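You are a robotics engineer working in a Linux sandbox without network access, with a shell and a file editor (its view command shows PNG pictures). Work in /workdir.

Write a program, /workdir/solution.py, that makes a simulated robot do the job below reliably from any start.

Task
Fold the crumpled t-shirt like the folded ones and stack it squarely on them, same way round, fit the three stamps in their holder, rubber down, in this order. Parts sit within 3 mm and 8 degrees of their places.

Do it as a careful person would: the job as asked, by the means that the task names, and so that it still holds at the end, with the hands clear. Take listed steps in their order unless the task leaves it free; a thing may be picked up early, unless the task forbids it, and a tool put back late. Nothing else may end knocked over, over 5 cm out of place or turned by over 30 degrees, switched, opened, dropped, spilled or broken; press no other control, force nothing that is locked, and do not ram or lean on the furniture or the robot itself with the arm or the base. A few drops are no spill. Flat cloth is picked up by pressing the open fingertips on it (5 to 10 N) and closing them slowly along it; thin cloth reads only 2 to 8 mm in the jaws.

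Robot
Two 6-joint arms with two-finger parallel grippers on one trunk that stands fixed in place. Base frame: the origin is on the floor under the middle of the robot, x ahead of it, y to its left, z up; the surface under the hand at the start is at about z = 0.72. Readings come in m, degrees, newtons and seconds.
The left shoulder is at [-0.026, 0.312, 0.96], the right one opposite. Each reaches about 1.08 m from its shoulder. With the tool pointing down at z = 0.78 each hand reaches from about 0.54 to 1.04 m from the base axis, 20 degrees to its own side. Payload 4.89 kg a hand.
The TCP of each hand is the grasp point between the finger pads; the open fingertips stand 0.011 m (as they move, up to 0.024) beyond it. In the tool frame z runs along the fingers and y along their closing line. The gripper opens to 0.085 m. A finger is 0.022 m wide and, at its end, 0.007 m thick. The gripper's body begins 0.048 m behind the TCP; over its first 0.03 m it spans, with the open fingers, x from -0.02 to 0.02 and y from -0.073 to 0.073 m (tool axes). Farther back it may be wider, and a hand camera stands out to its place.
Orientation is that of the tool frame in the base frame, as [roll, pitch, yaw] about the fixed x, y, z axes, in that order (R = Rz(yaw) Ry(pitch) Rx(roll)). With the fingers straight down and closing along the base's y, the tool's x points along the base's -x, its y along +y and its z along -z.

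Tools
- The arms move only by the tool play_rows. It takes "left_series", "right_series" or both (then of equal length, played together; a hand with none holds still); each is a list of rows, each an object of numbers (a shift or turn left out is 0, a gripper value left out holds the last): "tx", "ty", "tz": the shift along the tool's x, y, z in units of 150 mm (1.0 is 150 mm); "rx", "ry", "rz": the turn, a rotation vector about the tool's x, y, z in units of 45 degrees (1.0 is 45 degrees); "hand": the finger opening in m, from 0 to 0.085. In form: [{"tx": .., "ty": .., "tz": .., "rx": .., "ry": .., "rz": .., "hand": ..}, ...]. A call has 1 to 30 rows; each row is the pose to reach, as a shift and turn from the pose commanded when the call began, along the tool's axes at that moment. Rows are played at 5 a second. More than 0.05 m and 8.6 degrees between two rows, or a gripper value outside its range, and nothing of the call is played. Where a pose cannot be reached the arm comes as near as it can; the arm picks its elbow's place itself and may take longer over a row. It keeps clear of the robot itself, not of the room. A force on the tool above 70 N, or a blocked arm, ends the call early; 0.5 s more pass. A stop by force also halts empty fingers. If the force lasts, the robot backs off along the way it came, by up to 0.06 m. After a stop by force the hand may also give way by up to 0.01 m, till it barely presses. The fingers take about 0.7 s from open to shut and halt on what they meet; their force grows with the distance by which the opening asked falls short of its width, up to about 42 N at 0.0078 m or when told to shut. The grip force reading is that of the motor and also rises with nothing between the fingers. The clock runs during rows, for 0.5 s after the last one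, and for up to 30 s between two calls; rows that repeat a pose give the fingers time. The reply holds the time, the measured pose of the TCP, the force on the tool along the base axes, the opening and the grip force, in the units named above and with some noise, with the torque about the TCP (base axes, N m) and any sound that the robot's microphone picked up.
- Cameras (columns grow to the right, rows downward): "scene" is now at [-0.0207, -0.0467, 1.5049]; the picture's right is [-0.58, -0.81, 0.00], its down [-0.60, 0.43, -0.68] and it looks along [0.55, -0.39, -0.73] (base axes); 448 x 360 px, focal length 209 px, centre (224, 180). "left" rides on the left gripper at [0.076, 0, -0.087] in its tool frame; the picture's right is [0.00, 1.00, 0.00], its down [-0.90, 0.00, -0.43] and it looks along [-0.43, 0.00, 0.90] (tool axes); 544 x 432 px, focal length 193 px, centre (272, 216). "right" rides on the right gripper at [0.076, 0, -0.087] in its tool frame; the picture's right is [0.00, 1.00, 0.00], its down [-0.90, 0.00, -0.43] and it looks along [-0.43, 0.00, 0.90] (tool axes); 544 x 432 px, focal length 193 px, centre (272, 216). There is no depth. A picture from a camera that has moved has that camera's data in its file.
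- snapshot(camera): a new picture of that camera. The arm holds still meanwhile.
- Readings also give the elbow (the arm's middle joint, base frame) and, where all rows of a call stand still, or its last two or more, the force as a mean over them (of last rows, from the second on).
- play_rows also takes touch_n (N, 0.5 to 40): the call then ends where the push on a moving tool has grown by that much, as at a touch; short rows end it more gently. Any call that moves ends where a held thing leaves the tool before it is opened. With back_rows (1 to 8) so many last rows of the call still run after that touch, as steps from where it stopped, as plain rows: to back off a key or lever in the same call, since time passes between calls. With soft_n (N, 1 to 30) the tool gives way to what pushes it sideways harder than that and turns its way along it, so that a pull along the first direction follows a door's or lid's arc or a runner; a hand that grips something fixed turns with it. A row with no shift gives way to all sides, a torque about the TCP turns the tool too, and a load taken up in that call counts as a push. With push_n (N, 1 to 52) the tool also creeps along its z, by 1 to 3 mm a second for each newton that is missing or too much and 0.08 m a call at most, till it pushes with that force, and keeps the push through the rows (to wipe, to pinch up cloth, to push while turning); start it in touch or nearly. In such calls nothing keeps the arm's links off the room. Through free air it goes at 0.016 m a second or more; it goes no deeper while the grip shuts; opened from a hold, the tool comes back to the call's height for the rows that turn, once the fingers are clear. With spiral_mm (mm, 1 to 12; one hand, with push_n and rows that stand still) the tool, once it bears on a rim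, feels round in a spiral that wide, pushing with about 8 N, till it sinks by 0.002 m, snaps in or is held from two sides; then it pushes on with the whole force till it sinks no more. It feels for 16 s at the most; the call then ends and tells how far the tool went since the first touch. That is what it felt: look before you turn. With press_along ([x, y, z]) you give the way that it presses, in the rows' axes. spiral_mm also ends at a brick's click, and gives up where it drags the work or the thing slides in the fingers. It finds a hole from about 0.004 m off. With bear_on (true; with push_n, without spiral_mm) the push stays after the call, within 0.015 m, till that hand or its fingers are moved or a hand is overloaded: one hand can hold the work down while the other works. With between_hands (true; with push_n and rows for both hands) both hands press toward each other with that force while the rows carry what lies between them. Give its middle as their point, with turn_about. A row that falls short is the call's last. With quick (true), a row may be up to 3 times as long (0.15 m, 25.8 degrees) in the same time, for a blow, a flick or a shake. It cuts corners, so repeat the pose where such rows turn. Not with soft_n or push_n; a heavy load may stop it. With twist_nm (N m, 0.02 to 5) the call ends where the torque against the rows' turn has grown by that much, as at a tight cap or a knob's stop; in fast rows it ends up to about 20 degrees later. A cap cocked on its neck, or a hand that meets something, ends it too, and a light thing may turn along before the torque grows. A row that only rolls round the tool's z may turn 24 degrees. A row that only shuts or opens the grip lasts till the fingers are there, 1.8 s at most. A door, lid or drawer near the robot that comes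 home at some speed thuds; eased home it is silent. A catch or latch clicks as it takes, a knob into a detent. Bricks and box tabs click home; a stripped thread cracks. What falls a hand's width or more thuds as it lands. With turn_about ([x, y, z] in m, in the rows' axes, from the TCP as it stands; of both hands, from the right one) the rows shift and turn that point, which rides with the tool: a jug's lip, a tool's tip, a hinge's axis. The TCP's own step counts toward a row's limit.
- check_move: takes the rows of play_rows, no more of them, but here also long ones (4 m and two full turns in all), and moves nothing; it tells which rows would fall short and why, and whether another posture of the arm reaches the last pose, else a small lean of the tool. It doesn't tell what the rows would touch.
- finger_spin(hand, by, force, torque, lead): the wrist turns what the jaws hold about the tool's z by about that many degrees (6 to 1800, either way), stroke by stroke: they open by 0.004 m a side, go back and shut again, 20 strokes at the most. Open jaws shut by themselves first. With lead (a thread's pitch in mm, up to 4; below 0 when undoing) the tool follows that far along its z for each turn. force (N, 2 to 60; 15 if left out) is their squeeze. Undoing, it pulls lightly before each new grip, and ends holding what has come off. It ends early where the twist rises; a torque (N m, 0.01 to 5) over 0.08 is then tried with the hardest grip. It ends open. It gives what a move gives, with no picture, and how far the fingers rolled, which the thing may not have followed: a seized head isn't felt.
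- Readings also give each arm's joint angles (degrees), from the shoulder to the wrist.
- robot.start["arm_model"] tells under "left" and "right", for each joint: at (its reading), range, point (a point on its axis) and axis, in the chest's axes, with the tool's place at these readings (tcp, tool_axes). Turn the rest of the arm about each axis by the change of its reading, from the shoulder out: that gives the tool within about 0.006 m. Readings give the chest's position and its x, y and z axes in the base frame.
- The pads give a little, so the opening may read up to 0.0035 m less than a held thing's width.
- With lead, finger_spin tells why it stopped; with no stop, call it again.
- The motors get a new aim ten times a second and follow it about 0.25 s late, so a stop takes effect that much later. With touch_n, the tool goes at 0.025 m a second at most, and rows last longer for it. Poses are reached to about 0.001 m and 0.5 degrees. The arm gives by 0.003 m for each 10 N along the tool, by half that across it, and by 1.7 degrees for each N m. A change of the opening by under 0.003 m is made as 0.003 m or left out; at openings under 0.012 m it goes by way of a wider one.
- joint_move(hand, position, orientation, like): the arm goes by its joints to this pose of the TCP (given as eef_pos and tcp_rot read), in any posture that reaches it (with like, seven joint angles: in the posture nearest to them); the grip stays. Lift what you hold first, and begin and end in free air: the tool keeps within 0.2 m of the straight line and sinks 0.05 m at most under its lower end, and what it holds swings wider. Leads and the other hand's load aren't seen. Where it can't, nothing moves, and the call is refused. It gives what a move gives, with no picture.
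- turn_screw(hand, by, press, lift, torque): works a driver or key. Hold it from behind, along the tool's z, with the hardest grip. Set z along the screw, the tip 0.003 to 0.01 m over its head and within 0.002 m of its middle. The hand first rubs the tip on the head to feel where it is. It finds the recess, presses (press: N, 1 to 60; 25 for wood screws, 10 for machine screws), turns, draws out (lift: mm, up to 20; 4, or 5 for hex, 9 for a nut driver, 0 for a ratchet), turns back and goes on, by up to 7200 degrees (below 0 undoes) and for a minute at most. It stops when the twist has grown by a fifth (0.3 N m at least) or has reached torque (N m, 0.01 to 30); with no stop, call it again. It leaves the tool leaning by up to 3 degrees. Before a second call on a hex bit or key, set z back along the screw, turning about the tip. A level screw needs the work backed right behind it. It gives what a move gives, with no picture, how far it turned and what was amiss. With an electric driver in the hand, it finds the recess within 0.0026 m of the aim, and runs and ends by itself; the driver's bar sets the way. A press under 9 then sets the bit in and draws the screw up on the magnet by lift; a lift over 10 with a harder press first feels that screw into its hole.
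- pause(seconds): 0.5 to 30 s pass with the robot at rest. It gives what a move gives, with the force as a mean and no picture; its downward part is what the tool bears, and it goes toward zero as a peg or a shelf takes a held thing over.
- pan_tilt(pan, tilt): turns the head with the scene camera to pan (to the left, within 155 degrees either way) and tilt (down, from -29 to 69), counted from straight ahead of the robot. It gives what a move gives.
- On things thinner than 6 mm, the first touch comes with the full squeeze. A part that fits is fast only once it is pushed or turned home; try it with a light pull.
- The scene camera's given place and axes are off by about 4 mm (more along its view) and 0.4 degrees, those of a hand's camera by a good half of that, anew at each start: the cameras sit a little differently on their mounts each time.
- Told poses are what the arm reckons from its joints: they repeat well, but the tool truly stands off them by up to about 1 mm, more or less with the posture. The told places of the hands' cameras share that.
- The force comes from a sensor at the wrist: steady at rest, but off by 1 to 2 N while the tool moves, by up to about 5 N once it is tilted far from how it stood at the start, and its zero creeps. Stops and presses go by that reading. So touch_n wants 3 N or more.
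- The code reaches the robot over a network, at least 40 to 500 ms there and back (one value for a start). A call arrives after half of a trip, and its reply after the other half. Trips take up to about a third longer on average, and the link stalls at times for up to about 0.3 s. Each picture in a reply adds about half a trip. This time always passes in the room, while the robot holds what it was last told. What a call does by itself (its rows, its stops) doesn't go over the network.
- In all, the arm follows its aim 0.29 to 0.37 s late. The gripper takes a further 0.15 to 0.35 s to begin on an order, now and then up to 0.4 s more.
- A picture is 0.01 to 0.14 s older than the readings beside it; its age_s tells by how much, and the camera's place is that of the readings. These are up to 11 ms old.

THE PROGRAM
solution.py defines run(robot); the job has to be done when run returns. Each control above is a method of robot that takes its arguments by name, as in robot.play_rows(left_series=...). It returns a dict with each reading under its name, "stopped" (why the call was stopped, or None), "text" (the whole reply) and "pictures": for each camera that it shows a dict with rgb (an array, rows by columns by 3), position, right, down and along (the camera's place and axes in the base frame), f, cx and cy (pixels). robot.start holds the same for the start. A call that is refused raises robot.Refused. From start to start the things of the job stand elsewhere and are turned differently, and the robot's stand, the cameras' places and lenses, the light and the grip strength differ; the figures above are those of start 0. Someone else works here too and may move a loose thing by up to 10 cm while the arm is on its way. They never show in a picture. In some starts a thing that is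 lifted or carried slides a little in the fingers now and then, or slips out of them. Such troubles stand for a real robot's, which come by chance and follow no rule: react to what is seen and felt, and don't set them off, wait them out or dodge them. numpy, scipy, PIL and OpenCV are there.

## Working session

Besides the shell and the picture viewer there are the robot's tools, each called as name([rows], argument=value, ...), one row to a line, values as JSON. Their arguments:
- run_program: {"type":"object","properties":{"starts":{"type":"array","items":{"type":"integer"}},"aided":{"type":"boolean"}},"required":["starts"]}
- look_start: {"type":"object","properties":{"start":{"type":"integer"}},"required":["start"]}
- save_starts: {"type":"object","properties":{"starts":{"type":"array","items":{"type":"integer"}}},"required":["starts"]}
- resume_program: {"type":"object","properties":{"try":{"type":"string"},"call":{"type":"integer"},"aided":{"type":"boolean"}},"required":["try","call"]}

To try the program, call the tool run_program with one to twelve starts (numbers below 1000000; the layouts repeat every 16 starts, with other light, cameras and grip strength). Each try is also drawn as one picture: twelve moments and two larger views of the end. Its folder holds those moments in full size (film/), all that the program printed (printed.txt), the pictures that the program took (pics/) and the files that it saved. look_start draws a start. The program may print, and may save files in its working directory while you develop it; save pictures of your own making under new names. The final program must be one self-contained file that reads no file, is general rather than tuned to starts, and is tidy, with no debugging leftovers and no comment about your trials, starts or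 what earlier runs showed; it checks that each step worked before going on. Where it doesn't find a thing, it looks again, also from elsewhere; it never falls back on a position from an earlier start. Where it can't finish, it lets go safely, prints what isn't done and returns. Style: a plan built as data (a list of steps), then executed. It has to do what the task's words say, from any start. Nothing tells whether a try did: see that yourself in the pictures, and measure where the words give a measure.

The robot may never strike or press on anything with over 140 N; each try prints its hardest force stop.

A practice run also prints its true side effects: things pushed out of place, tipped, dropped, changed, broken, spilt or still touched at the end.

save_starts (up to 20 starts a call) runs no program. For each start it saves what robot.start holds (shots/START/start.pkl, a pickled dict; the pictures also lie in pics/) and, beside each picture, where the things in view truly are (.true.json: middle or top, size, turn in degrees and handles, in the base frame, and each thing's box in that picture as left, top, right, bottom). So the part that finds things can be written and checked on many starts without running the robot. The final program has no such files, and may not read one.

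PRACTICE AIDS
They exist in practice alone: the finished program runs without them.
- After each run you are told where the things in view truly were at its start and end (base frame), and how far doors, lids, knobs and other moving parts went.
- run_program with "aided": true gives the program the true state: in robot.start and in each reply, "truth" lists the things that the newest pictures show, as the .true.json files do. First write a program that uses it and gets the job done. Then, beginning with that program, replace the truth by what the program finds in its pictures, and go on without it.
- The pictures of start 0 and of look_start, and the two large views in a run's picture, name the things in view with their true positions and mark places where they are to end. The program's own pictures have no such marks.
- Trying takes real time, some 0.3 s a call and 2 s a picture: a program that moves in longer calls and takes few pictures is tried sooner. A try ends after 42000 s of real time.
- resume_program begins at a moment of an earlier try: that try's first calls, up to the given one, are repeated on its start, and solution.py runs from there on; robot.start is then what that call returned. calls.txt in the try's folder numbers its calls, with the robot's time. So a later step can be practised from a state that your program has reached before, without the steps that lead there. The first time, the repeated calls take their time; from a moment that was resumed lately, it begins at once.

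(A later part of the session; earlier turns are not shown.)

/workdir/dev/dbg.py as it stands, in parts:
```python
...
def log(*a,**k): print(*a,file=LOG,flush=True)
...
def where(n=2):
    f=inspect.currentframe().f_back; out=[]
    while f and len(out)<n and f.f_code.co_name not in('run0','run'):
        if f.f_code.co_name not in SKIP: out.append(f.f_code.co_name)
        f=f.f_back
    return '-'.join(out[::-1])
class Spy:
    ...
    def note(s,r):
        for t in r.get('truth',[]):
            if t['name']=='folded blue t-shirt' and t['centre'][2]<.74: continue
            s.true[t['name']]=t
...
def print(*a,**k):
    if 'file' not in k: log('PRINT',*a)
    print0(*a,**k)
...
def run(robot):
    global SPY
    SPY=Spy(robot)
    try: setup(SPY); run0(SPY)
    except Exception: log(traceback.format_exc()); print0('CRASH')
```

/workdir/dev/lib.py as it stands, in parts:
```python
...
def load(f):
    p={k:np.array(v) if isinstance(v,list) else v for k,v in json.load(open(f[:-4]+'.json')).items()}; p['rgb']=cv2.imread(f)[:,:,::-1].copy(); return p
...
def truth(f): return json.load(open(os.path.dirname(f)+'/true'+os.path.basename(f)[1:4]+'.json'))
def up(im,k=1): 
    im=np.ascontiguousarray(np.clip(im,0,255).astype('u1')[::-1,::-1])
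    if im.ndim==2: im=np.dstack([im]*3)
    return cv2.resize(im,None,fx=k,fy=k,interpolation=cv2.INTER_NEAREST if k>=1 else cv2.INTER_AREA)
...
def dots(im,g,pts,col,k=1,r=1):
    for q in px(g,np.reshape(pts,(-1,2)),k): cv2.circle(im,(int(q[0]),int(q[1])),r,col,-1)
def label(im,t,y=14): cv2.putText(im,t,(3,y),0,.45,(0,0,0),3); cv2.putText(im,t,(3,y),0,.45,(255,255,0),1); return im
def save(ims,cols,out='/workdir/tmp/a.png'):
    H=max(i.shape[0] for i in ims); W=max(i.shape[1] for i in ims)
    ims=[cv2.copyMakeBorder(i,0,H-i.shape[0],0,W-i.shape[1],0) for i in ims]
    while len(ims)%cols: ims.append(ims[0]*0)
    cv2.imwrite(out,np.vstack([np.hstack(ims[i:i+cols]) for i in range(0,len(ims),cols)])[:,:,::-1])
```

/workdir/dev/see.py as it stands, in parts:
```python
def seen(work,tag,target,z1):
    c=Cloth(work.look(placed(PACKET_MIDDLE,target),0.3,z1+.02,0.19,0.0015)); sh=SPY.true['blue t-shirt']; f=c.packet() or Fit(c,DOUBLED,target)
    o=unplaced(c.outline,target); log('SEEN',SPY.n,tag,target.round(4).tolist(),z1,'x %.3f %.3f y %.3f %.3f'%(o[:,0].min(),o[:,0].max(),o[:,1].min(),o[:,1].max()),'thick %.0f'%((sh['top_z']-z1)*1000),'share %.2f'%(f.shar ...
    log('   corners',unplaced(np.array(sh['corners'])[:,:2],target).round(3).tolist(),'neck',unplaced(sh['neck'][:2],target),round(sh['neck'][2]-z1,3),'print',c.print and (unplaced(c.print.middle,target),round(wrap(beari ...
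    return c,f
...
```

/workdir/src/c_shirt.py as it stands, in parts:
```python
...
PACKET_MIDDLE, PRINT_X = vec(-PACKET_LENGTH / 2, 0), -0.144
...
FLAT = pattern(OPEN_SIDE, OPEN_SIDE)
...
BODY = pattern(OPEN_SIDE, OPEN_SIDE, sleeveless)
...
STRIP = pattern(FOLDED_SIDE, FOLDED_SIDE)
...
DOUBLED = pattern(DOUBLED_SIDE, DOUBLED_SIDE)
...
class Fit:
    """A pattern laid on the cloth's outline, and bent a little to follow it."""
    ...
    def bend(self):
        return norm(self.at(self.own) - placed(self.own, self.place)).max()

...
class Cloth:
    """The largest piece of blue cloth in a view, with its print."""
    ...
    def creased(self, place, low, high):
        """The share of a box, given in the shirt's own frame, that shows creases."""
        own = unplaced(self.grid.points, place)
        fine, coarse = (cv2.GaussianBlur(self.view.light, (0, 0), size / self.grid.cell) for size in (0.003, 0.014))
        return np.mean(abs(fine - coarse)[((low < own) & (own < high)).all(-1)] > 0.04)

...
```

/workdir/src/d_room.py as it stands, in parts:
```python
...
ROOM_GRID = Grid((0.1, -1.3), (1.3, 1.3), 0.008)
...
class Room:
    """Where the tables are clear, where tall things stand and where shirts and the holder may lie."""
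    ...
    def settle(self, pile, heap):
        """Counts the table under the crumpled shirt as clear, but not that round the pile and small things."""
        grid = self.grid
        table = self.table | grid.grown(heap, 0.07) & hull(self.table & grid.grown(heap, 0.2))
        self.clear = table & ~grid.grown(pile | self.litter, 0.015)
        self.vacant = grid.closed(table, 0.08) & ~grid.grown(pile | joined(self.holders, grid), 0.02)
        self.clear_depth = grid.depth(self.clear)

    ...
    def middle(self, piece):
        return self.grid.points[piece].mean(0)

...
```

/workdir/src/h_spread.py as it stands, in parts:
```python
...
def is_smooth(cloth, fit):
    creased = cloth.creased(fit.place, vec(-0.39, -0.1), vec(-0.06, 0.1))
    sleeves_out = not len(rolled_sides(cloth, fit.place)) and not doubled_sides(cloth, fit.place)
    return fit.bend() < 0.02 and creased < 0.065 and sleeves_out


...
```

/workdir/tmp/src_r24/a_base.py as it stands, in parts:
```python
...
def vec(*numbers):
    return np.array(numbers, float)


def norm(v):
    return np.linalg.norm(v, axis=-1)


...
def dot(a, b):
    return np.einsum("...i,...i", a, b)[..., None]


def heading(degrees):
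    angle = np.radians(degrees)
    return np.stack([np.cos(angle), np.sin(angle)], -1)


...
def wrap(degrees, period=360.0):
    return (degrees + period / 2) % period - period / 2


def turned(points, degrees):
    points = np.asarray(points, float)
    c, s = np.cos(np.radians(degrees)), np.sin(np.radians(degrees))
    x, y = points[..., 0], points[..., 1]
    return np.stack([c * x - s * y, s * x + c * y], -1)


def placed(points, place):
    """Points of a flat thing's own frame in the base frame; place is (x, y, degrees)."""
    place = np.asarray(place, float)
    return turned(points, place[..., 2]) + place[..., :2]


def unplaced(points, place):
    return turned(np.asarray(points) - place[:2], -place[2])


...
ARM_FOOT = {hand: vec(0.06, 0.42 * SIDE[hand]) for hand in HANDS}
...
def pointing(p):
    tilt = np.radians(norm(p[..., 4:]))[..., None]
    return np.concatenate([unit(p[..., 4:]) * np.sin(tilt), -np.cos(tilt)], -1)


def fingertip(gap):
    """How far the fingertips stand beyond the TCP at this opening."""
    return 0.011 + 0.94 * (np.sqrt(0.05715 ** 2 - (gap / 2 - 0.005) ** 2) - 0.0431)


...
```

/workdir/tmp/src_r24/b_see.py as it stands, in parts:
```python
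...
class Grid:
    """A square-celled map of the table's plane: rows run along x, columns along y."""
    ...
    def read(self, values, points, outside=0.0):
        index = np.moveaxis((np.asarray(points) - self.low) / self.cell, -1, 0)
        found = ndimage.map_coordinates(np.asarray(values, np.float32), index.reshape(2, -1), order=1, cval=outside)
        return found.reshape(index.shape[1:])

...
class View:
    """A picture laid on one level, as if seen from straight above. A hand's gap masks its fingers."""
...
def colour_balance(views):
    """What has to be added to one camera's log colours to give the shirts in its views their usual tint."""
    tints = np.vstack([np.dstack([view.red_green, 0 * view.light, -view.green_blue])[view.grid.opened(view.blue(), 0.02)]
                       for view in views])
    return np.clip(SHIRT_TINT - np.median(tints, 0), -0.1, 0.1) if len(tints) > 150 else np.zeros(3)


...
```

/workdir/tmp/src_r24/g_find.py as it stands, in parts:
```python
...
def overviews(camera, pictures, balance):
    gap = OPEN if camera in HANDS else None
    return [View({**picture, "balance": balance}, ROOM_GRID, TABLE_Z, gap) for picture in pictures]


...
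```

```bash
cd /workdir; cat > dev/flat.py <<'E'
# flat.py run:start...: the looks in which the shirt lay on its face, in its own frame
exec(open('/workdir/dev/lib.py').read())
import re
class G2:
    def __init__(s,pl,lo,hi,c): g=Grid(lo,hi,c); s.own=g; s.points=placed(g.points,pl); s.cell=c
ims=[]
for d in sorted(sum((glob.glob('/workdir/runs/%03d_start%s'%(int(r.split(':')[0]),r.split(':')[1] if ':' in r else '*')) for r in sys.argv[1:]),[])):
    if not os.path.exists(d+'/log.txt'): continue
    lg=open(d+'/log.txt').read().split('\n')
    for f in sorted(glob.glob(d+'/s*find_shirt*png')):
        n=int(os.path.basename(f)[1:4]); i=next(k for k,l in enumerate(lg) if l.startswith('%d snap'%n)); blk=[]
        for l in lg[i+1:]:
            if l[:1].isdigit(): break
            blk.append(l)
        m=[l for l in blk if 'back_of find' in l]
        if not m or not any('spread_shirt folding' in l for l in blk): continue
        if not os.environ.get('ALL') and not any('shirt_as' in l for l in blk): continue
        pl=vec(*map(float,re.search(r'\] \S+ \[([^\]]*)\]',m[0])[1].split())); p=load(f); c0=placed(vec(-.2,0),pl)
        v=View(p,Grid(c0-.32,c0+.32,.002),.728,.085); c=Cloth(v); fit=Fit(c,BODY,pl); o=unplaced(c.outline,fit.place)
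        L=[o[abs(o[:,1]-y)<.02,0] for y in (-.1,-.05,.05,.1)]; hem=[x.min() for x in L]; top=o[abs(o[:,1])<.07,0].max()
        own=unplaced(p['own'][:,:2],fit.place)
        print(d[-11:],n,'len',(top-np.array(hem)).round(3),'bend %.3f'%fit.bend(),'cre %.3f %.3f'%(c.creased(fit.place,vec(-.39,-.1),vec(-.06,.1)),c.creased(fit.place,vec(np.max(hem)+.018,-.115),vec(np.max(hem)+.06,.115))),'true hem',(top-own[:2,0]).round(3),'smooth',is_smooth(c,fit))
        g=G2(fit.place,(-.47,-.25),(.03,.25),.002); im=up(View(p,g,.728).rgb); dots(im,g.own,FLAT[0][::2],(255,255,0),1,0); dots(im,g.own,own,(255,0,0),1,2)
        ims.append(label(im,d[-10:]+':%d'%n))
save(ims,int(os.environ.get('N',8)))
E
python dev/flat.py 20 21 22 26 && echo ok
```

```text
020_start48 60 len [0.425 0.426 0.428 0.431] bend 0.008 cre 0.004 0.117 true hem [0.416 0.427] smooth True
020_start50 55 len [0.426 0.427 0.428 0.427] bend 0.008 cre 0.000 0.000 true hem [0.426 0.432] smooth True
020_start53 51 len [0.431 0.433 0.436 0.438] bend 0.011 cre 0.004 0.070 true hem [0.417 0.414] smooth True
020_start54 101 len [0.427 0.428 0.428 0.428] bend 0.004 cre 0.014 0.076 true hem [0.427 0.427] smooth True
020_start57 99 len [0.424 0.425 0.424 0.423] bend 0.007 cre 0.009 0.152 true hem [0.416 0.422] smooth True
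021_start38 125 len [0.421 0.422 0.42  0.42 ] bend 0.005 cre 0.086 0.255 true hem [0.405 0.411] smooth False
021_start46 130 len [0.389 0.391 0.393 0.393] bend 0.035 cre 0.040 0.187 true hem [0.366 0.361] smooth False
021_start51 47 len [0.435 0.436 0.437 0.437] bend 0.011 cre 0.105 0.106 true hem [0.419 0.42 ] smooth False
021_start55 47 len [0.425 0.428 0.428 0.427] bend 0.007 cre 0.007 0.011 true hem [0.418 0.421] smooth True
021_start56 47 len [0.411 0.413 0.413 0.417] bend 0.011 cre 0.057 0.293 true hem [0.378 0.41 ] smooth False
021_start63 135 len [0.423 0.418 0.42  0.423] bend 0.004 cre 0.020 0.079 true hem [0.426 0.427] smooth True
022_start64 47 len [0.434 0.435 0.436 0.434] bend 0.014 cre 0.001 0.008 true hem [0.422 0.426] smooth True
022_start65 47 len [0.426 0.427 0.428 0.427] bend 0.007 cre 0.015 0.220 true hem [0.418 0.429] smooth True
022_start67 47 len [0.432 0.435 0.436 0.435] bend 0.012 cre 0.001 0.000 true hem [0.424 0.434] smooth True
022_start70 128 len [0.428 0.429 0.429 0.428] bend 0.005 cre 0.004 0.017 true hem [0.412 0.422] smooth True
022_start78 85 len [0.431 0.433 0.434 0.432] bend 0.007 cre 0.010 0.036 true hem [0.422 0.434] smooth True
026_start82 85 len [0.422 0.423 0.422 0.42 ] bend 0.007 cre 0.012 0.212 true hem [0.422 0.424] smooth True
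026_start84 51 len [0.431 0.434 0.436 0.437] bend 0.011 cre 0.004 0.013 true hem [0.418 0.433] smooth True
026_start86 103 len [0.428 0.428 0.432 0.431] bend 0.007 cre 0.045 0.382 true hem [0.387 0.412] smooth True
026_start88 47 len [0.425 0.426 0.427 0.427] bend 0.006 cre 0.019 0.080 true hem [0.409 0.422] smooth True
026_start90 85 len [0.432 0.437 0.438 0.436] bend 0.008 cre 0.007 0.010 true hem [0.429 0.438] smooth True
ok
```

View /workdir/tmp/a.png

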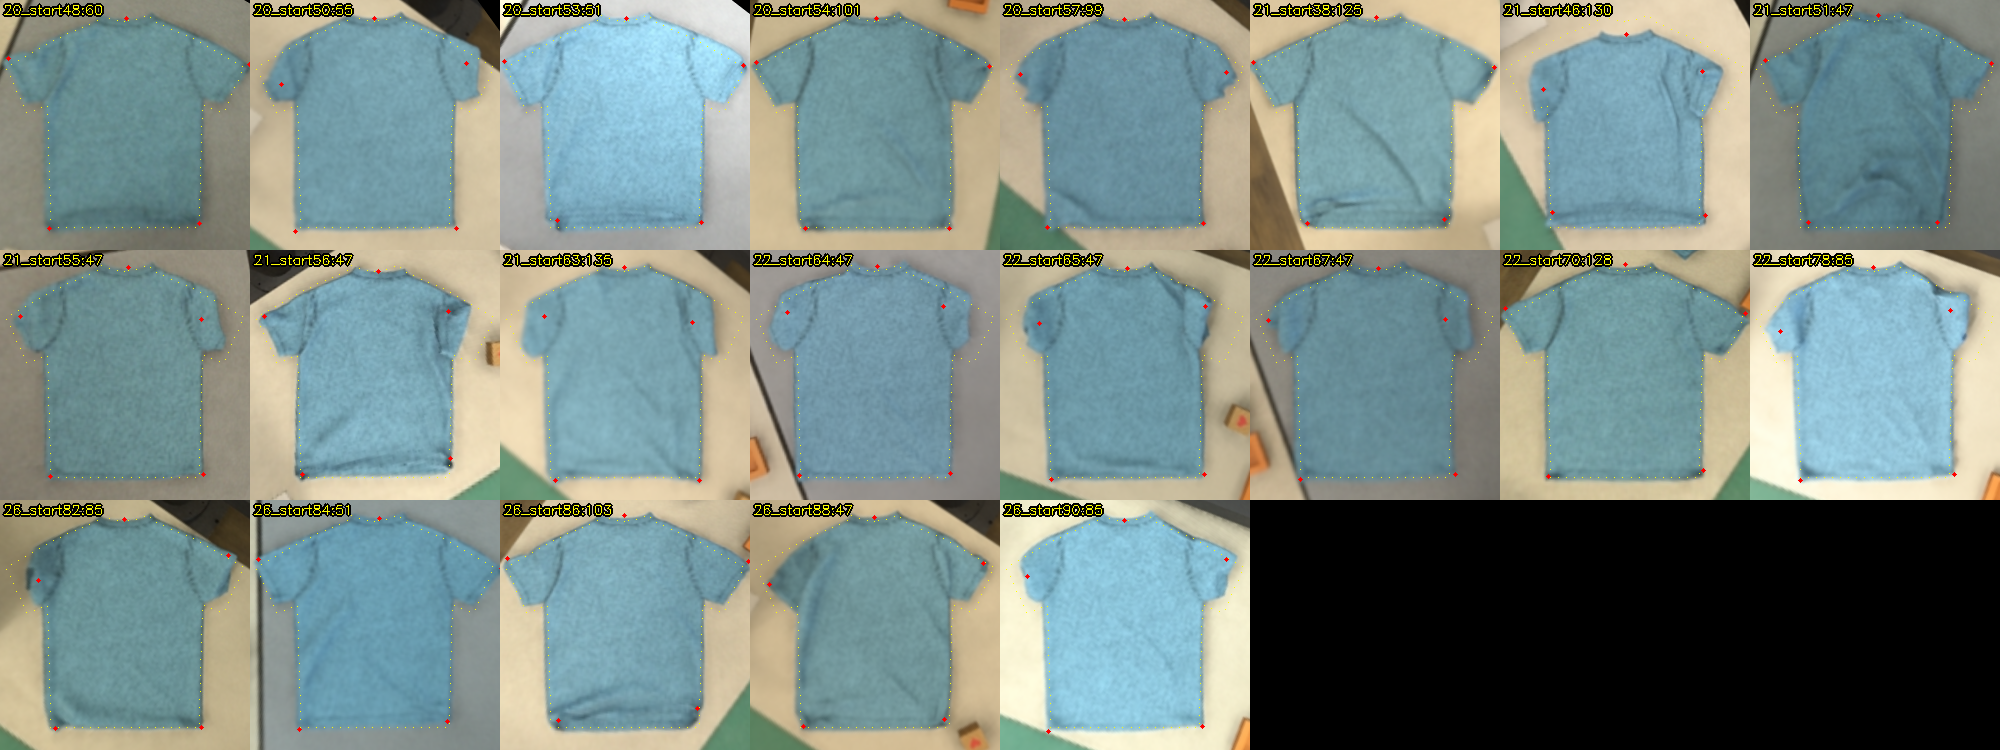

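```bash
cd /workdir; cat > dev/strip.py <<'E'
# strip.py run[:start]...: the strip before the cross fold, the packet, and the stack
exec(open('/workdir/dev/lib.py').read())
import re
class G2:
    def __init__(s,pl,lo,hi,c): g=Grid(lo,hi,c); s.own=g; s.points=placed(g.points,pl); s.cell=c
ims=[]; K=float(os.environ.get('K',.0012))
for d in sum((sorted(glob.glob('/workdir/runs/%03d_start%s'%(int(r.split(':')[0]),r.split(':')[1] if ':' in r else '*'))) for r in sys.argv[1:]),[]):
    if not os.path.exists(d+'/log.txt'): continue
    lg=open(d+'/log.txt').read().split('\n')
    for f in sorted(glob.glob(d+'/s*find_shirt*png')):
        n=int(os.path.basename(f)[1:4]); i=next(k for k,l in enumerate(lg) if l.startswith('%d snap'%n)); blk=[]
        for l in lg[i+1:]:
            if l[:1].isdigit(): break
            blk.append(l)
        m=[l for l in blk if 'packet_on_table find' in l]
        if not m: continue
        st=[l for l in blk if "['STRIP']" in l]; shape=STRIP if st else DOUBLED; m=st[-1] if st else m[0]
        pl=vec(*map(float,re.search(r'\] \S+ \[([^\]]*)\]',m)[1].split())); p=load(f); c0=placed(vec(-.2 if st else -.1,0),pl)
        h=.27 if st else .17; v=View(p,Grid(c0-h,c0+h,.002),.728,.085); c=Cloth(v); fit=Fit(c,shape,pl); o=unplaced(c.outline,fit.place); own=unplaced(p['own'][:,:2],fit.place)
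        xs=(-.06,-.14,-.22,-.3,-.38,-.41) if st else (-.02,-.05,-.1,-.15,-.19)
        W=[(o[abs(o[:,0]-x)<.015,1].min(initial=0),o[abs(o[:,0]-x)<.015,1].max(initial=0)) for x in xs]
        print(d[-11:],n,'strip ' if st else 'packet',' '.join('%4.0f/%3.0f'%(a*1000,b*1000) for a,b in W),'len %.0f'%(1000*np.ptp(o[:,0])),'hem',(own[:2]*1000).round().astype(int).tolist(),'top',round(truth(f)['blue t-shirt']['top_z']-.72,3))
        g=G2(fit.place,(-.45,-.125),(.03,.125),K); im=up(View(p,g,.728).rgb); dots(im,g.own,shape[0][::2],(255,255,0),1,0); dots(im,g.own,own,(255,0,0),1,2)
        ims.append(label(im,d[-10:]+':%d'%n))
save(ims,int(os.environ.get('N',10)))
E
python dev/strip.py 22 26 && echo ok
```

```text
022_start64 71 strip   -96/ 93  -91/ 94  -94/ 98  -99/ 98  -99/ 96  -97/ 94 len 439 hem [[-404, -40], [-417, 35]] top 0.034
022_start64 79 packet  -96/ 94  -97/102  -99/101 -102/101 -103/ 99 len 236 hem [[-33, -34], [-25, 47]] top 0.036
022_start65 63 strip   -91/ 91  -88/ 90  -92/ 90  -91/ 90  -89/ 90  -87/ 88 len 437 hem [[-413, -42], [-422, 28]] top 0.042
022_start65 71 packet  -91/ 92  -92/ 91  -92/ 93  -95/ 94  -98/ 95 len 232 hem [[-38, -24], [-17, 48]] top 0.039
022_start67 71 strip   -91/ 93  -91/ 92  -94/ 94  -95/ 94  -92/ 92  -91/ 91 len 438 hem [[-398, -28], [-427, 37]] top 0.042
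022_start67 79 packet  -92/ 94  -93/ 93  -97/ 94  -97/ 96  -94/ 97 len 232 hem [[-28, -41], [-8, 39]] top 0.037
022_start70 144 strip   -87/ 86  -87/ 89  -88/ 91  -92/ 91  -94/ 89  -95/ 88 len 445 hem [[-428, -83], [-416, 25]] top 0.027
022_start70 152 packet -106/ 94 -105/ 94  -99/ 94  -93/ 93  -90/ 91 len 229 hem [[-24, -92], [-17, 26]] top 0.038
022_start78 101 strip   -91/ 86  -89/ 89  -91/ 92  -92/ 92  -88/ 89  -88/ 89 len 435 hem [[-419, -30], [-427, 36]] top 0.033
022_start78 109 packet  -95/ 90  -96/ 91  -92/ 93  -93/ 94  -93/ 95 len 229 hem [[-21, -34], [-14, 33]] top 0.039
026_start82 101 strip   -89/ 89  -87/ 87  -90/ 89  -92/ 91  -89/ 89  -84/ 89 len 429 hem [[-426, -42], [-431, 42]] top 0.039
026_start82 109 packet  -92/ 95  -91/ 92  -91/ 89  -92/ 90  -91/ 93 len 209 hem [[8, -48], [10, 43]] top 0.039
026_start84 75 strip   -93/ 95  -94/ 94  -94/ 95  -93/ 93  -88/ 88  -82/ 84 len 442 hem [[-419, -27], [-417, 11]] top 0.039
026_start84 83 packet  -96/ 89  -97/ 93  -95/ 95  -93/ 97  -93/ 99 len 218 hem [[5, -34], [-2, 23]] top 0.039
026_start86 119 strip   -90/ 79  -88/ 89  -89/ 94  -97/ 98 -101/101 -101/101 len 436 hem [[-394, -68], [-414, 58]] top 0.031
026_start86 127 packet -108/101 -108/ 99 -104/ 99  -98/ 98  -95/ 97 len 216 hem [[-18, -65], [1, 62]] top 0.037
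026_start88 63 strip   -92/ 91  -88/ 90  -87/ 94  -89/ 93  -91/ 88  -91/ 86 len 426 hem [[-413, -39], [-415, 48]] top 0.035
026_start88 71 packet  -97/ 87  -96/ 90  -94/ 96  -91/ 97  -90/ 98 len 205 hem [[-13, -44], [-8, 50]] top 0.044
026_start90 101 strip   -94/ 89  -90/ 87  -88/ 91  -88/ 91  -87/ 88  -87/ 86 len 440 hem [[-427, -29], [-430, 42]] top 0.039
026_start90 109 packet  -93/ 92  -95/ 91  -94/ 90  -89/ 91  -86/ 93 len 221 hem [[6, -39], [3, 48]] top 0.04
ok
```

View /workdir/tmp/a.png

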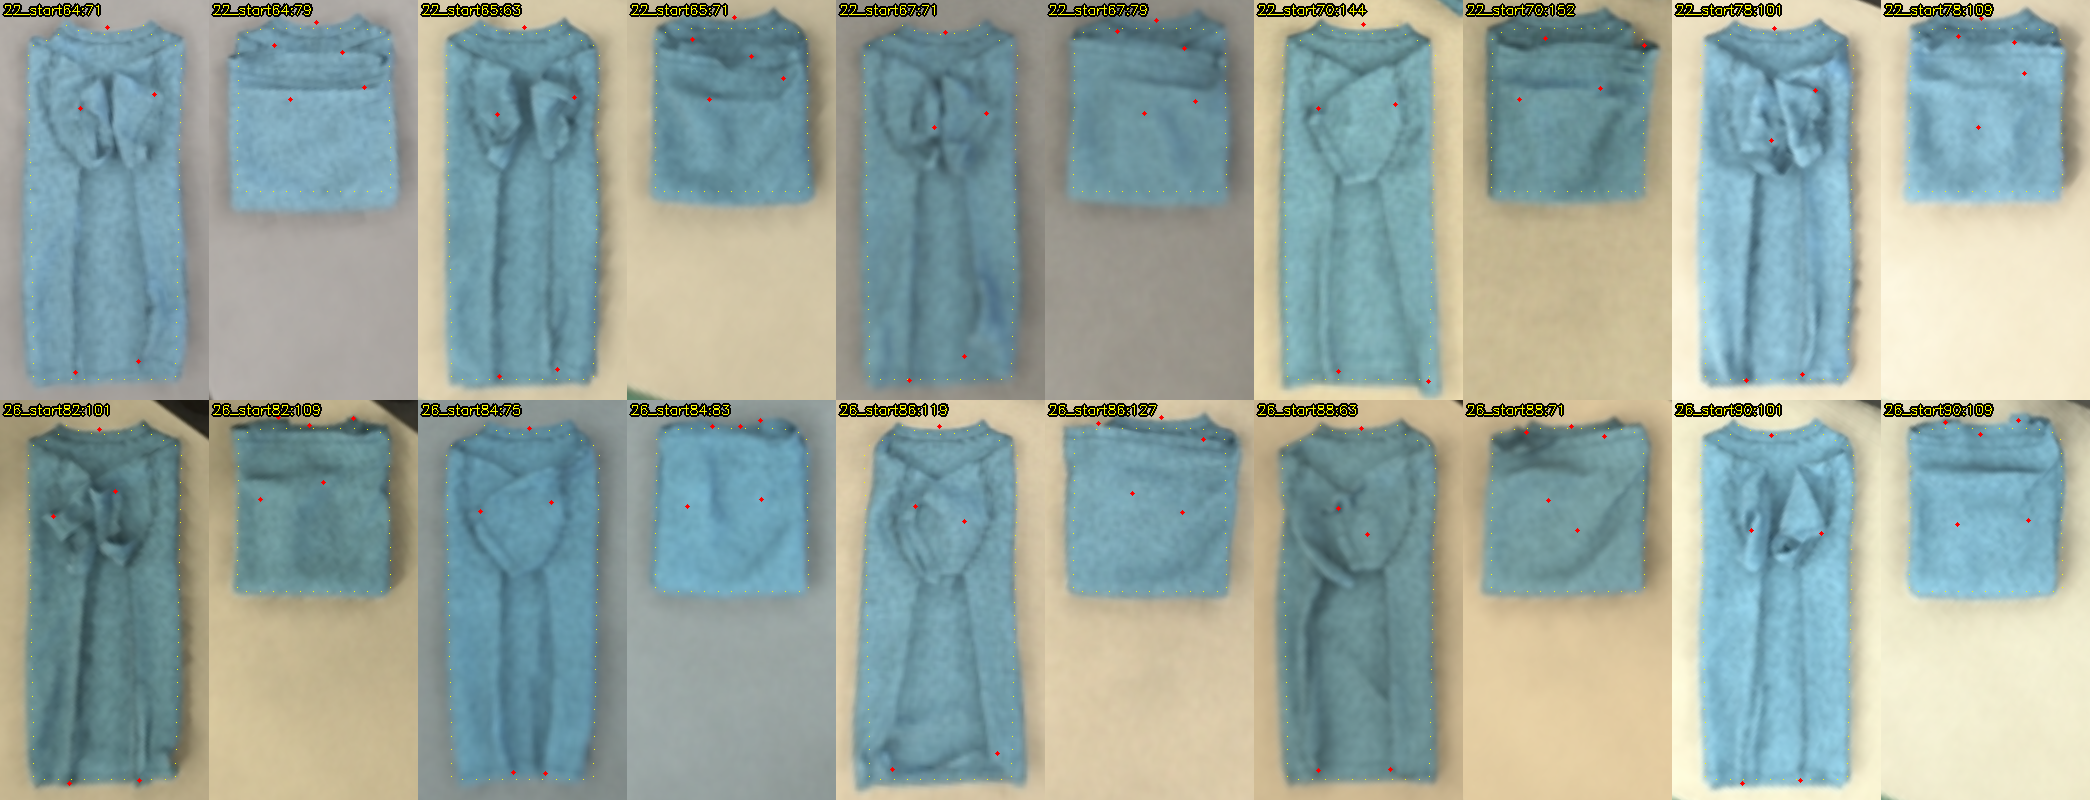

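```bash
cd /workdir; cat > dev/tw.py <<'E'
exec(open('/workdir/dev/lib.py').read())
import re
for d in sum((sorted(glob.glob('/workdir/runs/%03d_start*'%int(r))) for r in sys.argv[1:]),[]):
    lg=open(d+'/log.txt').read().split('\n')
    for i,l in enumerate(lg):
        if 'stacking_way' not in l: continue
        P={h:np.array(p) for h,p in eval(re.search(r'\{.*\}',l)[0]).items()}
        pile=vec(*map(float,re.search(r'\] ?(\S+) \[([^\]]*)\]|packet \S+ \[([^\]]*)\]',next(k for k in lg[i::-1] if 'find_pile packet' in k))[3].split()))
        print(d[-11:],next((k for k in lg[i:] if k.startswith('SEEN')),'').split('0.762')[-1][:85])
        for h,p in P.items():
            tip=p[:,:3]+fingertip(0)*pointing(p); o=unplaced(tip[:,:2],pile)
            print('  ',h[0],'y %.3f'%o[-1,1],'side',dot(p[:,4:],heading(p[:,3]))[:,0].round().astype(int)*int(np.sign(heading(p[-1,3])@heading(pile[2]+90))),'along',(turned(p[:,4:],-pile[2])[2:,0]).round().astype(int),'yaw',wrap(p[2:,3]-pile[2]-90,180).round().astype(int),'z',tip[3,2].round(2),'x',o[-1,0].round(2))
        for k in lg[i:i+9]:
            if ' pinch ' in k and 'push' in k or ' carry ' in k: print('     ',k.split()[1],re.findall(r'g\S+/\S+',k))
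E
python dev/tw.py 26; grep -E "SEEN|neck" runs/02[345]_start65/log.txt | cut -c1-200 | head -20
```

```text
026_start82  x -0.220 0.004 y -0.088 0.103 thick 38 share 0.98 fit [0.002 0.016] 5.3 [0.382, 0.66
   r y -0.078 side [ 3  3 64 62 54 52 48] along [ 29  26  10   0 -15] yaw [0 0 0 0 3] z 0.91 x -0.18
   l y 0.077 side [-2 -2 -1 -2  0  0  1] along [-1 -1  7 14 24] yaw [ 0 -1  0  1 -1] z 0.94 x -0.2
      pinch ['g0.006/27.3', 'g0.006/27.8']
      carry ['g0.0055/28.1', 'g0.0053/27.5']
      carry ['g0.0053/28.1', 'g0.0048/28.2']
026_start84  x -0.231 -0.014 y -0.098 0.104 thick 37 share 0.99 fit [-0.011  0.002] 0.9 [0.385, -
   r y -0.076 side [ 0  0  0  0  0  0 -8] along [ 0  0  7 14 13] yaw [0 0 0 0 0] z 0.94 x -0.2
   l y 0.078 side [ 0  0  0  0  0  0 -1] along [ 0  0  7 14 21] yaw [0 0 0 0 0] z 0.94 x -0.2
      pinch ['g0.0064/33.6', 'g0.0064/34.0']
      carry ['g0.0064/34.0', 'g0.006/33.3']
      carry ['g0.006/33.6', 'g0.006/34.0']
026_start86  x -0.228 0.006 y -0.108 0.119 thick 34 share 0.96 fit [-0.001  0.021] 5.8 [0.339, 0.
   r y -0.074 side [0 0 0 0 0 0 0] along [ 0  0  7 14 20] yaw [0 0 0 0 0] z 0.94 x -0.2
   l y 0.073 side [ 0  0  0  0  0  0 12] along [ 0  0  7 14  4] yaw [0 0 0 0 2] z 0.94 x -0.2
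      pinch ['g0.0057/27.9', 'g0.006/16.8']
      carry ['g0.0048/27.8', 'g0.0051/27.8']
      carry ['g0.0048/27.9', 'g0.0051/27.3']
026_start88  x -0.224 -0.006 y -0.093 0.109 thick 40 share 1.00 fit [-0.006  0.016] 4.6 [0.378, 0
   r y -0.077 side [ 0  0 30 26 15 24 20] along [ 10   7  10  -4 -22] yaw [0 0 0 0 1] z 0.93 x -0.19
   l y 0.075 side [ 0  0  0  0  0  0 -4] along [ 0  1  7 14  5] yaw [0 0 0 0 6] z 0.94 x -0.2
      pinch ['g0.006/23.9', 'g0.0075/14.8']
      carry ['g0.0055/23.9', 'g0.0065/12.3']
      carry ['g0.0055/24.2', 'g0.006/11.2']
026_start90  x -0.222 -0.013 y -0.092 0.100 thick 48 share 0.96 fit [-0.006  0.011] 5.2 [0.283, 0
   r y -0.073 side [ 3  0 43 38 40 52 60] along [  4   1 -18 -27 -39] yaw [ 0  0 -1  4 36] z 0.92 x -0.17
   l y 0.079 side [-2 -5  0 -1  1  1 -2] along [  1   0   2  -5 -12] yaw [ 0  0  5  6 16] z 0.94 x -0.19
      pinch ['g0.0068/21.8', 'g0.0072/21.8']
      carry ['g0.0064/21.1', 'g0.0068/21.4']
      carry ['g0.0064/21.6', 'g0.0068/22.0']
runs/023_start65/log.txt:SEEN 12 laid [0.4435, 0.605, 1.0831] 0.762 x -0.219 0.002 y -0.095 0.101 thick 39 share 0.97
runs/024_start65/log.txt:SEEN 12 folded [0.2618, 0.125, -166.2739] 0.72 x -0.213 0.006 y -0.105 0.096 thick 38 share 0.99
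runs/024_start65/log.txt:   corners [[-0.191, -0.103], [0.005, -0.067], [0.001, 0.093], [-0.21, 0.083]] neck [-0.015  0.006] 0.002 print None
runs/024_start65/log.txt:SEEN 24 laid [0.4435, 0.6041, 0.7045] 0.762 x -0.217 -0.004 y -0.107 0.109 thick 43 share 0.92
runs/024_start65/log.txt:   corners [[-0.209, 0.102], [-0.21, -0.079], [-0.045, -0.104], [-0.015, 0.077]] neck [-0.02  -0.019] 0.001 print (array([-0.13 , -0.001]), -12)
runs/024_start65/log.txt:SEEN 35 pats [0.4435, 0.6041, 0.7045] 0.762 x -0.222 -0.002 y -0.107 0.108 thick 42 share 0.92
runs/024_start65/log.txt:   corners [[-0.21, 0.102], [-0.213, -0.079], [-0.045, -0.104], [-0.019, 0.082]] neck [-0.017 -0.02 ] 0.001 print (array([-0.131, -0.003]), -13)
runs/025_start65/log.txt:HELD 19 hang neck [ 0.04  -0.013] 0.019 corners [[0.036, 0.08], [-0.04, 0.082], [-0.047, -0.062], [0.028, -0.076]] own [[-0.003, 0.055], [-0.007, -0.051], [-0.002, -0.027], [-
runs/025_start65/log.txt:HELD 22 first neck [-0.006 -0.024] 0.001 corners [[-0.19, 0.1], [-0.198, -0.085], [-0.028, -0.105], [-0.009, 0.07]] own [[-0.047, 0.048], [-0.07, -0.06], [-0.094, -0.024], [-0
runs/025_start65/log.txt:HELD 26 second neck [-0.007 -0.006] 0.001 corners [[-0.023, 0.089], [-0.213, 0.095], [-0.195, -0.087], [-0.018, -0.093]] own [[-0.054, 0.063], [-0.071, -0.059], [-0.09, -0.012
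runs/025_start65/log.txt:SEEN 30 laid [0.4437, 0.6047, 1.05] 0.762 x -0.219 -0.001 y -0.094 0.100 thick 41 share 0.97
runs/025_start65/log.txt:   corners [[-0.021, 0.089], [-0.216, 0.093], [-0.205, -0.087], [-0.015, -0.093]] neck [-0.007 -0.006] 0.001 print (array([-0.119, -0.006]), -5)
```

```bash
cd /workdir; cat dev/prep.py; cat dev/roomv.py; cat dev/bind.py; ls tmp/*.pkl; cat src/j_stamps.py
```

```text
# prep.py run start: pickles the room of an earlier try for resume experiments
exec(open('/workdir/dev/lib.py').read())
import re
def state(run,s):
    d=f'/workdir/runs/{run:03d}_start{s}'; ov={}
    for f in sorted(glob.glob(d+'/s*_survey.png')): ov.setdefault(os.path.basename(f).split('_')[1],[]).append(load(f))
    bal={c:colour_balance(overviews(c,p,0)) for c,p in ov.items()}
    room=Room([v for c,p in ov.items() for v in overviews(c,p,bal[c])])
    S=[l for l in open(d+'/log.txt').read().split('\n') if l.startswith('SEEN')]; home,pile=(vec(*eval(re.search(r'\[.*\]',l)[0])) for l in S[:2])
    sh=sorted(room.shirts[:2],key=lambda m:norm(room.middle(m)-placed(PACKET_MIDDLE,pile))); room.settle(*sh)
    return dict(room=room.__dict__|{'grid':None},balances=bal,pile=pile,home=home)
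if __name__=='__main__':
    for s in sys.argv[2:]:
        st=state(int(sys.argv[1]),s); pickle.dump(st,open(f'/workdir/tmp/state{s}.pkl','wb')); print(s,st['pile'],st['home'],st['balances'])
exec(open('/workdir/dev/rooms.py').read())
ims=[]
for L in map(int,sys.argv[1:]):
    R,V,P=room_of(L); im=room_pic(R,V); label(im,str(L)); 
    for f in ARM_FOOT.values(): dots(im,ROOM_GRID,f+(.05,0),(0,0,255),2,4)
    ims.append(im[60:])
save(ims,2)
exec(open('/workdir/dev/rooms.py').read())
src=open('/workdir/dev/dbg.py').read(); exec(src[src.index('def why'):src.index('best_way=traced')])
L=int(sys.argv[1]); R,V,P=room_of(L); T={}
for f in glob.glob(f'/workdir/runs/009_start{L}/true*.json'): T.update(json.load(open(f)))
R.note(taken=[vec(*v['centre'][:2]) for k,v in T.items() if 'stamp' in k])
places,clear=R.places(FOLDING_ROOM,6000); k=abs(wrap(places[:,2]+180-P[2]))<=110; places,clear=places[k],clear[k]
lay=margins_of(R,tracks_at(flat_tracks(HEM_HOLD,True),places)); k=lay>-.015; places,clear,lay=places[k],clear[k],lay[k]; print(len(places))
fm=folding_margins(R,places,FLAT[0]); li=margins_of(R,tracks_at(lifting_tracks(DOUBLED[0]),places)); tot=np.min([fm,lay,li,clear+.012],0)
for a in np.unique(places[:,2]):
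    i=np.flatnonzero(places[:,2]==a); i=i[tot[i].argmax()]; pl=places[i]; print(pl.round(3),'clear %.3f lay %.3f fold %.3f lift %.3f'%(clear[i],lay[i],fm[i],li[i]))
    if tot[i]>-.012:
        for nm,tr in [('s+',side_tracks(FLAT[0],1)[:1]),('h+',side_tracks(FLAT[0],1)[1:]),('s-',side_tracks(FLAT[0],-1)[:1]),('h-',side_tracks(FLAT[0],-1)[1:]),('x',cross_tracks(STRIP[0],CROSS_HOLDS[0])),('lay',flat_tracks(HEM_HOLD,True))]:
            w=best_way(R,tracks_at(tr,pl)); print('     ',nm,'%.3f'%w.margin,why(R,w.poses))
tmp/cal.pkl
tmp/chk.pkl
tmp/rp0.pkl
tmp/rp1.pkl
tmp/rp10.pkl
tmp/rp11.pkl
tmp/rp13.pkl
tmp/rp14.pkl
tmp/rp4.pkl
tmp/rp6.pkl
tmp/rp8.pkl
tmp/rp9.pkl
tmp/state64.pkl
tmp/state65.pkl
tmp/state67.pkl
tmp/state70.pkl
tmp/state78.pkl


# ---------------------------------------------------------------- steps: fitting the stamps

TIP_HEIGHT = 0.016
FINGER_PLAY = 0.014


def room_for_grip(work, views, stamp, place, yaw, width):
    """The margin of the open fingers to what stands round the stamp, and of the gripper's body to the pile."""
    grid = views[0].grid
    standing = sum(view.blue() | view.wooden() & ~view.orange() for view in views) == len(views)
    own = abs(unplaced(grid.points, place)) < np.ptp(stamp.shape[0], axis=0) / 2 + 0.004
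    fingers = [(x, side * (width + FINGER_PLAY + y) / 2) for x in (-0.011, 0, 0.011) for y in (0, 0.022) for side in (1, -1)]
    free = -grid.read(grid.depth(grid.opened(standing & ~own.all(-1), 0.003)), placed(fingers, (*place[:2], yaw)), -1)
    body = placed([(x, y) for x in (-0.08, 0.02) for y in (-0.07, 0, 0.07)], (*place[:2], yaw))
    return 2 * min(free.min(), 0.02) - 0.01 * np.sum(from_pile(work, body) < 0.01)


def lowest_path(work, stamp, start, end):
    """A waypoint, and the height at which the stamp then passes the holder, the other stamps and the pile."""
    vias = (start + end) / 2 + Grid((-0.2, -0.2), (0.21, 0.21), 0.025).points.reshape(-1, 2)
    paths = np.vstack([np.linspace(start, vias, 12), np.linspace(vias, end, 12)])

    def too_near(distances, wanted):
        return distances.min(0) < min(wanted, distances[0, 0] - 0.002, distances[-1, 0] - 0.002)

    heights = np.full(len(vias), RIM_Z + 0.013)
    for name in {rest.name for rest in STAMPS} - {stamp.name}:
        spots = work.stamps_near.get(name)
        heights[np.any([too_near(norm(paths - spot), 0.072) for spot in spots], 0) if spots else ...] = PILE_Z + 0.005
    heights[too_near(from_pile(work, paths), 0.06)] = PILE_Z + 0.07
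    astray = too_near(work.room.tall_distance_at(paths), 0.15)
    best = np.argmin(heights + astray + 0.05 * (norm(vias - start) + norm(vias - end)))
    return vias[best], heights[best]


def stamp_way(work, stamp, place, views, spot, floor):
    """The best way from a grip on the stamp down to a spot on this floor, where it stands square with the holder."""
    on_holder = (abs(unplaced(place[:2], work.holder)) < HOLDER_SIZE / 2).all()
    via, height = lowest_path(work, stamp, place[:2], spot)
    path = [place[:2], place[:2], via, spot, spot, spot]
    tips = TIP_HEIGHT + vec(RIM_Z if on_holder else TABLE_Z, *[height + 0.005 * on_holder] * 3, floor + 0.017, floor)
    tracks, merits = [], []
    for angle, width in stamp.widths.items():
        merit = room_for_grip(work, views, stamp, place, place[2] + angle, width)
        for turn in wrap(work.holder[2] - place[2] + np.arange(0, 360, stamp.symmetry)):
            yaws = place[2] + angle + turn * vec(0, 0, 0.5, 1, 1, 1)
            tracks.append([pose(path, tips + fingertip(width) - fingertip(0), yaws)])
            merits.append(merit)
    way = best_way(work.room, tracks, vec(*merits), may_lean=False)
    if way.margin < ENOUGH - 0.02:
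        raise Setback(f"the {stamp.name} stamp is out of reach")
    return way


def grip_stamp(work, stamp, place, way):
    (hand, poses), = way.poses.items()
    width = stamp.widths[min(stamp.widths, key=lambda angle: abs(wrap(poses[0, 3] - place[2] - angle, 180)))]
    work.travel({hand: raised(poses[0], 0.045)}, {hand: width + FINGER_PLAY})
    mark_near(work.view(hand, place[:2], TABLE_Z + STAMP_HEIGHT, 0.04, 0.001), stamp, place[:2], 0.009)
    work.move(Leg({hand: raised(poses[0], 0.022)}, 0.1))
    if cut_short(work.play(Leg({hand: poses[0]}, 0.03), touch_n=7)):
        raise Setback("a finger met something beside the stamp")
    work.way = way
    work.move(grip_leg([hand], width - 0.01))
    if abs(work.gap(hand) + 0.001 - width) > 0.004:
        raise Setback(f"the fingers do not hold the {stamp.name} stamp squarely")


def set_down(work, way, in_pocket):
    """Sets the stamp down, and feels round for the pocket if it seems to rest on a rim."""
    (hand, poses), = way.poses.items()
    work.carry(*legs_of(way.poses, 0.1, 0, 1), *legs_of(way.poses, GENTLE, 1, 3), *legs_of(way.poses, 0.1, 3, 4))
    work.play(Leg({hand: raised(poses[-1], -0.006)}, 0.015), touch_n=5)
    if in_pocket and work.pose(hand)[2] > poses[-1, 2] + 0.003:
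        work.play(Leg({hand: work.aim(hand)}), push_n=12, spiral_mm=7)
    if not work.holds(hand):
        raise Setback("the stamp slipped out of the fingers")
    work.release(FINGER_PLAY)


def pressed_home(work, stamp, hand):
    """Presses on the stamp in its pocket with shut fingers, and tells whether its top is as low as it should be."""
    seated = pose(placed(stamp.pocket, work.holder), POCKET_Z + STAMP_HEIGHT + fingertip(0), work.pose(hand)[3])
    work.move(Leg({hand: raised(seated, 0.04)}, GENTLE), grip_leg([hand], 0.0), Leg({hand: raised(seated, 0.012)}, 0.1))
    work.play(Leg({hand: raised(seated, -0.008)}, 0.015), touch_n=8)
    height = work.pose(hand)[2] - seated[2]
    work.move(Leg({hand: raised(seated, 0.05)}, GENTLE))
    return abs(height) < 0.0025


def move_stamp(work, stamp, spot, floor):
    """Takes the stamp to the spot, and tells which hand did."""
    place, views = find_stamp(work, stamp)
    way = stamp_way(work, stamp, place, views, spot, floor)
    grip_stamp(work, stamp, place, way)
    set_down(work, way, floor == POCKET_Z)
    work.room.note([place[:2]], [spot])
    work.stamps_near[stamp.name] = [spot]
    return next(iter(way.poses))


def fit_stamp(work, stamp):
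    hand = move_stamp(work, stamp, placed(stamp.pocket, work.holder), POCKET_Z)
    if not pressed_home(work, stamp, hand):
        raise Setback(f"the {stamp.name} stamp does not sit in its pocket")


def make_room(work):
    """Where the table is tight for folding the shirt, sets aside the stamps that stand in the way."""
    room, grid = work.room, work.room.grid
    if work.flat_places[1][0] > 0.003:
        return
    find_holder(work)
    spots = [find_stamp(work, stamp)[0][:2] for stamp in STAMPS]
    room.note(taken=spots)
    places, _ = places_to_fold(room, work.pile)
    room.note(put=spots)
    needed = grid.depth(joined([grid.inside(placed(FOLDING_ROOM, place)) for place in places[:5]], grid))
    for stamp, spot in zip(STAMPS, spots):
        if grid.read(needed, spot) > -0.045:
            free = np.min([room.clear_depth - 0.06, room.tall_distance - 0.16, -needed - 0.1,
                           0.2 - abs(reach_to(grid.points) - 0.58)], 0)
            merits = np.minimum(free, 0) - 0.02 * norm(grid.points - work.holder[:2])
            move_stamp(work, stamp, grid.points.reshape(-1, 2)[merits.argmax()], TABLE_Z)
    work.flat_places = places_to_fold(room, work.pile)
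```

```bash
cd /workdir; cat > dev/rm2.py <<'E'
# rm2.py run start: room of a try (stamps taken away), pickled to tmp/room_START.pkl
exec(open('/workdir/dev/lib.py').read())
import re
def room_run(run,s,take=True):
    d=f'/workdir/runs/{run:03d}_start{s}'; ov={}
    for f in sorted(glob.glob(d+'/s*_survey.png')): ov.setdefault(os.path.basename(f).split('_')[1],[]).append(load(f))
    bal={c:colour_balance(overviews(c,p,0)) for c,p in ov.items()}; V=[v for c,p in ov.items() for v in overviews(c,p,bal[c])]
    room=Room(V); lg=open(d+'/log.txt').read()
    pile=vec(*map(float,re.search(r'find_pile packet \S+ \[([^\]]*)\]',lg)[1].split()))
    sh=sorted(room.shirts[:2],key=lambda m:norm(room.middle(m)-placed(PACKET_MIDDLE,pile))); room.settle(*sh)
    T=json.load(open(sorted(glob.glob(d+'/true*.json'))[9]))
    if take: room.note(taken=[vec(*v['centre'][:2]) for k,v in T.items() if 'stamp' in k])
    room.balances=bal
    return room,V,pile
def pic(R,V,k=3):
    w=sum(v.seen for v in V)[...,None]; m=np.median([np.where(v.seen[...,None],v.rgb,np.nan) for v in V],0); m=np.nan_to_num(np.nanmedian([np.where(v.seen[...,None],v.rgb,np.nan) for v in V],0))
    im=up(m,k)
    for mask,col in ((R.clear,(0,255,0)),(R.tall_distance<=0,(255,0,0))):
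        cs,_=cv2.findContours(up(mask*255,k)[...,0].copy(),cv2.RETR_LIST,cv2.CHAIN_APPROX_NONE); cv2.drawContours(im,cs,-1,col,1)
    for f in ARM_FOOT.values(): dots(im,ROOM_GRID,f+(.05,0),(0,0,255),k,4)
    return im
if __name__=='__main__' and len(sys.argv)>1 and ':' in sys.argv[1]:
    ims=[]
    for a in sys.argv[1:]:
        R,V,P=room_run(*map(int,a.split(':'))); ims.append(label(pic(R,V)[40:],a))
    save(ims,2)
E
python dev/rm2.py 26:89 22:73 26:82 26:90 2>&1 | grep -v Warn | tail -3; echo done
```

```text
  w=sum(v.seen for v in V)[...,None]; m=np.median([np.where(v.seen[...,None],v.rgb,np.nan) for v in V],0); m=np.nan_to_num(np.nanmedian([np.where(v.seen[...,None],v.rgb,np.nan) for v in V],0))
done
```

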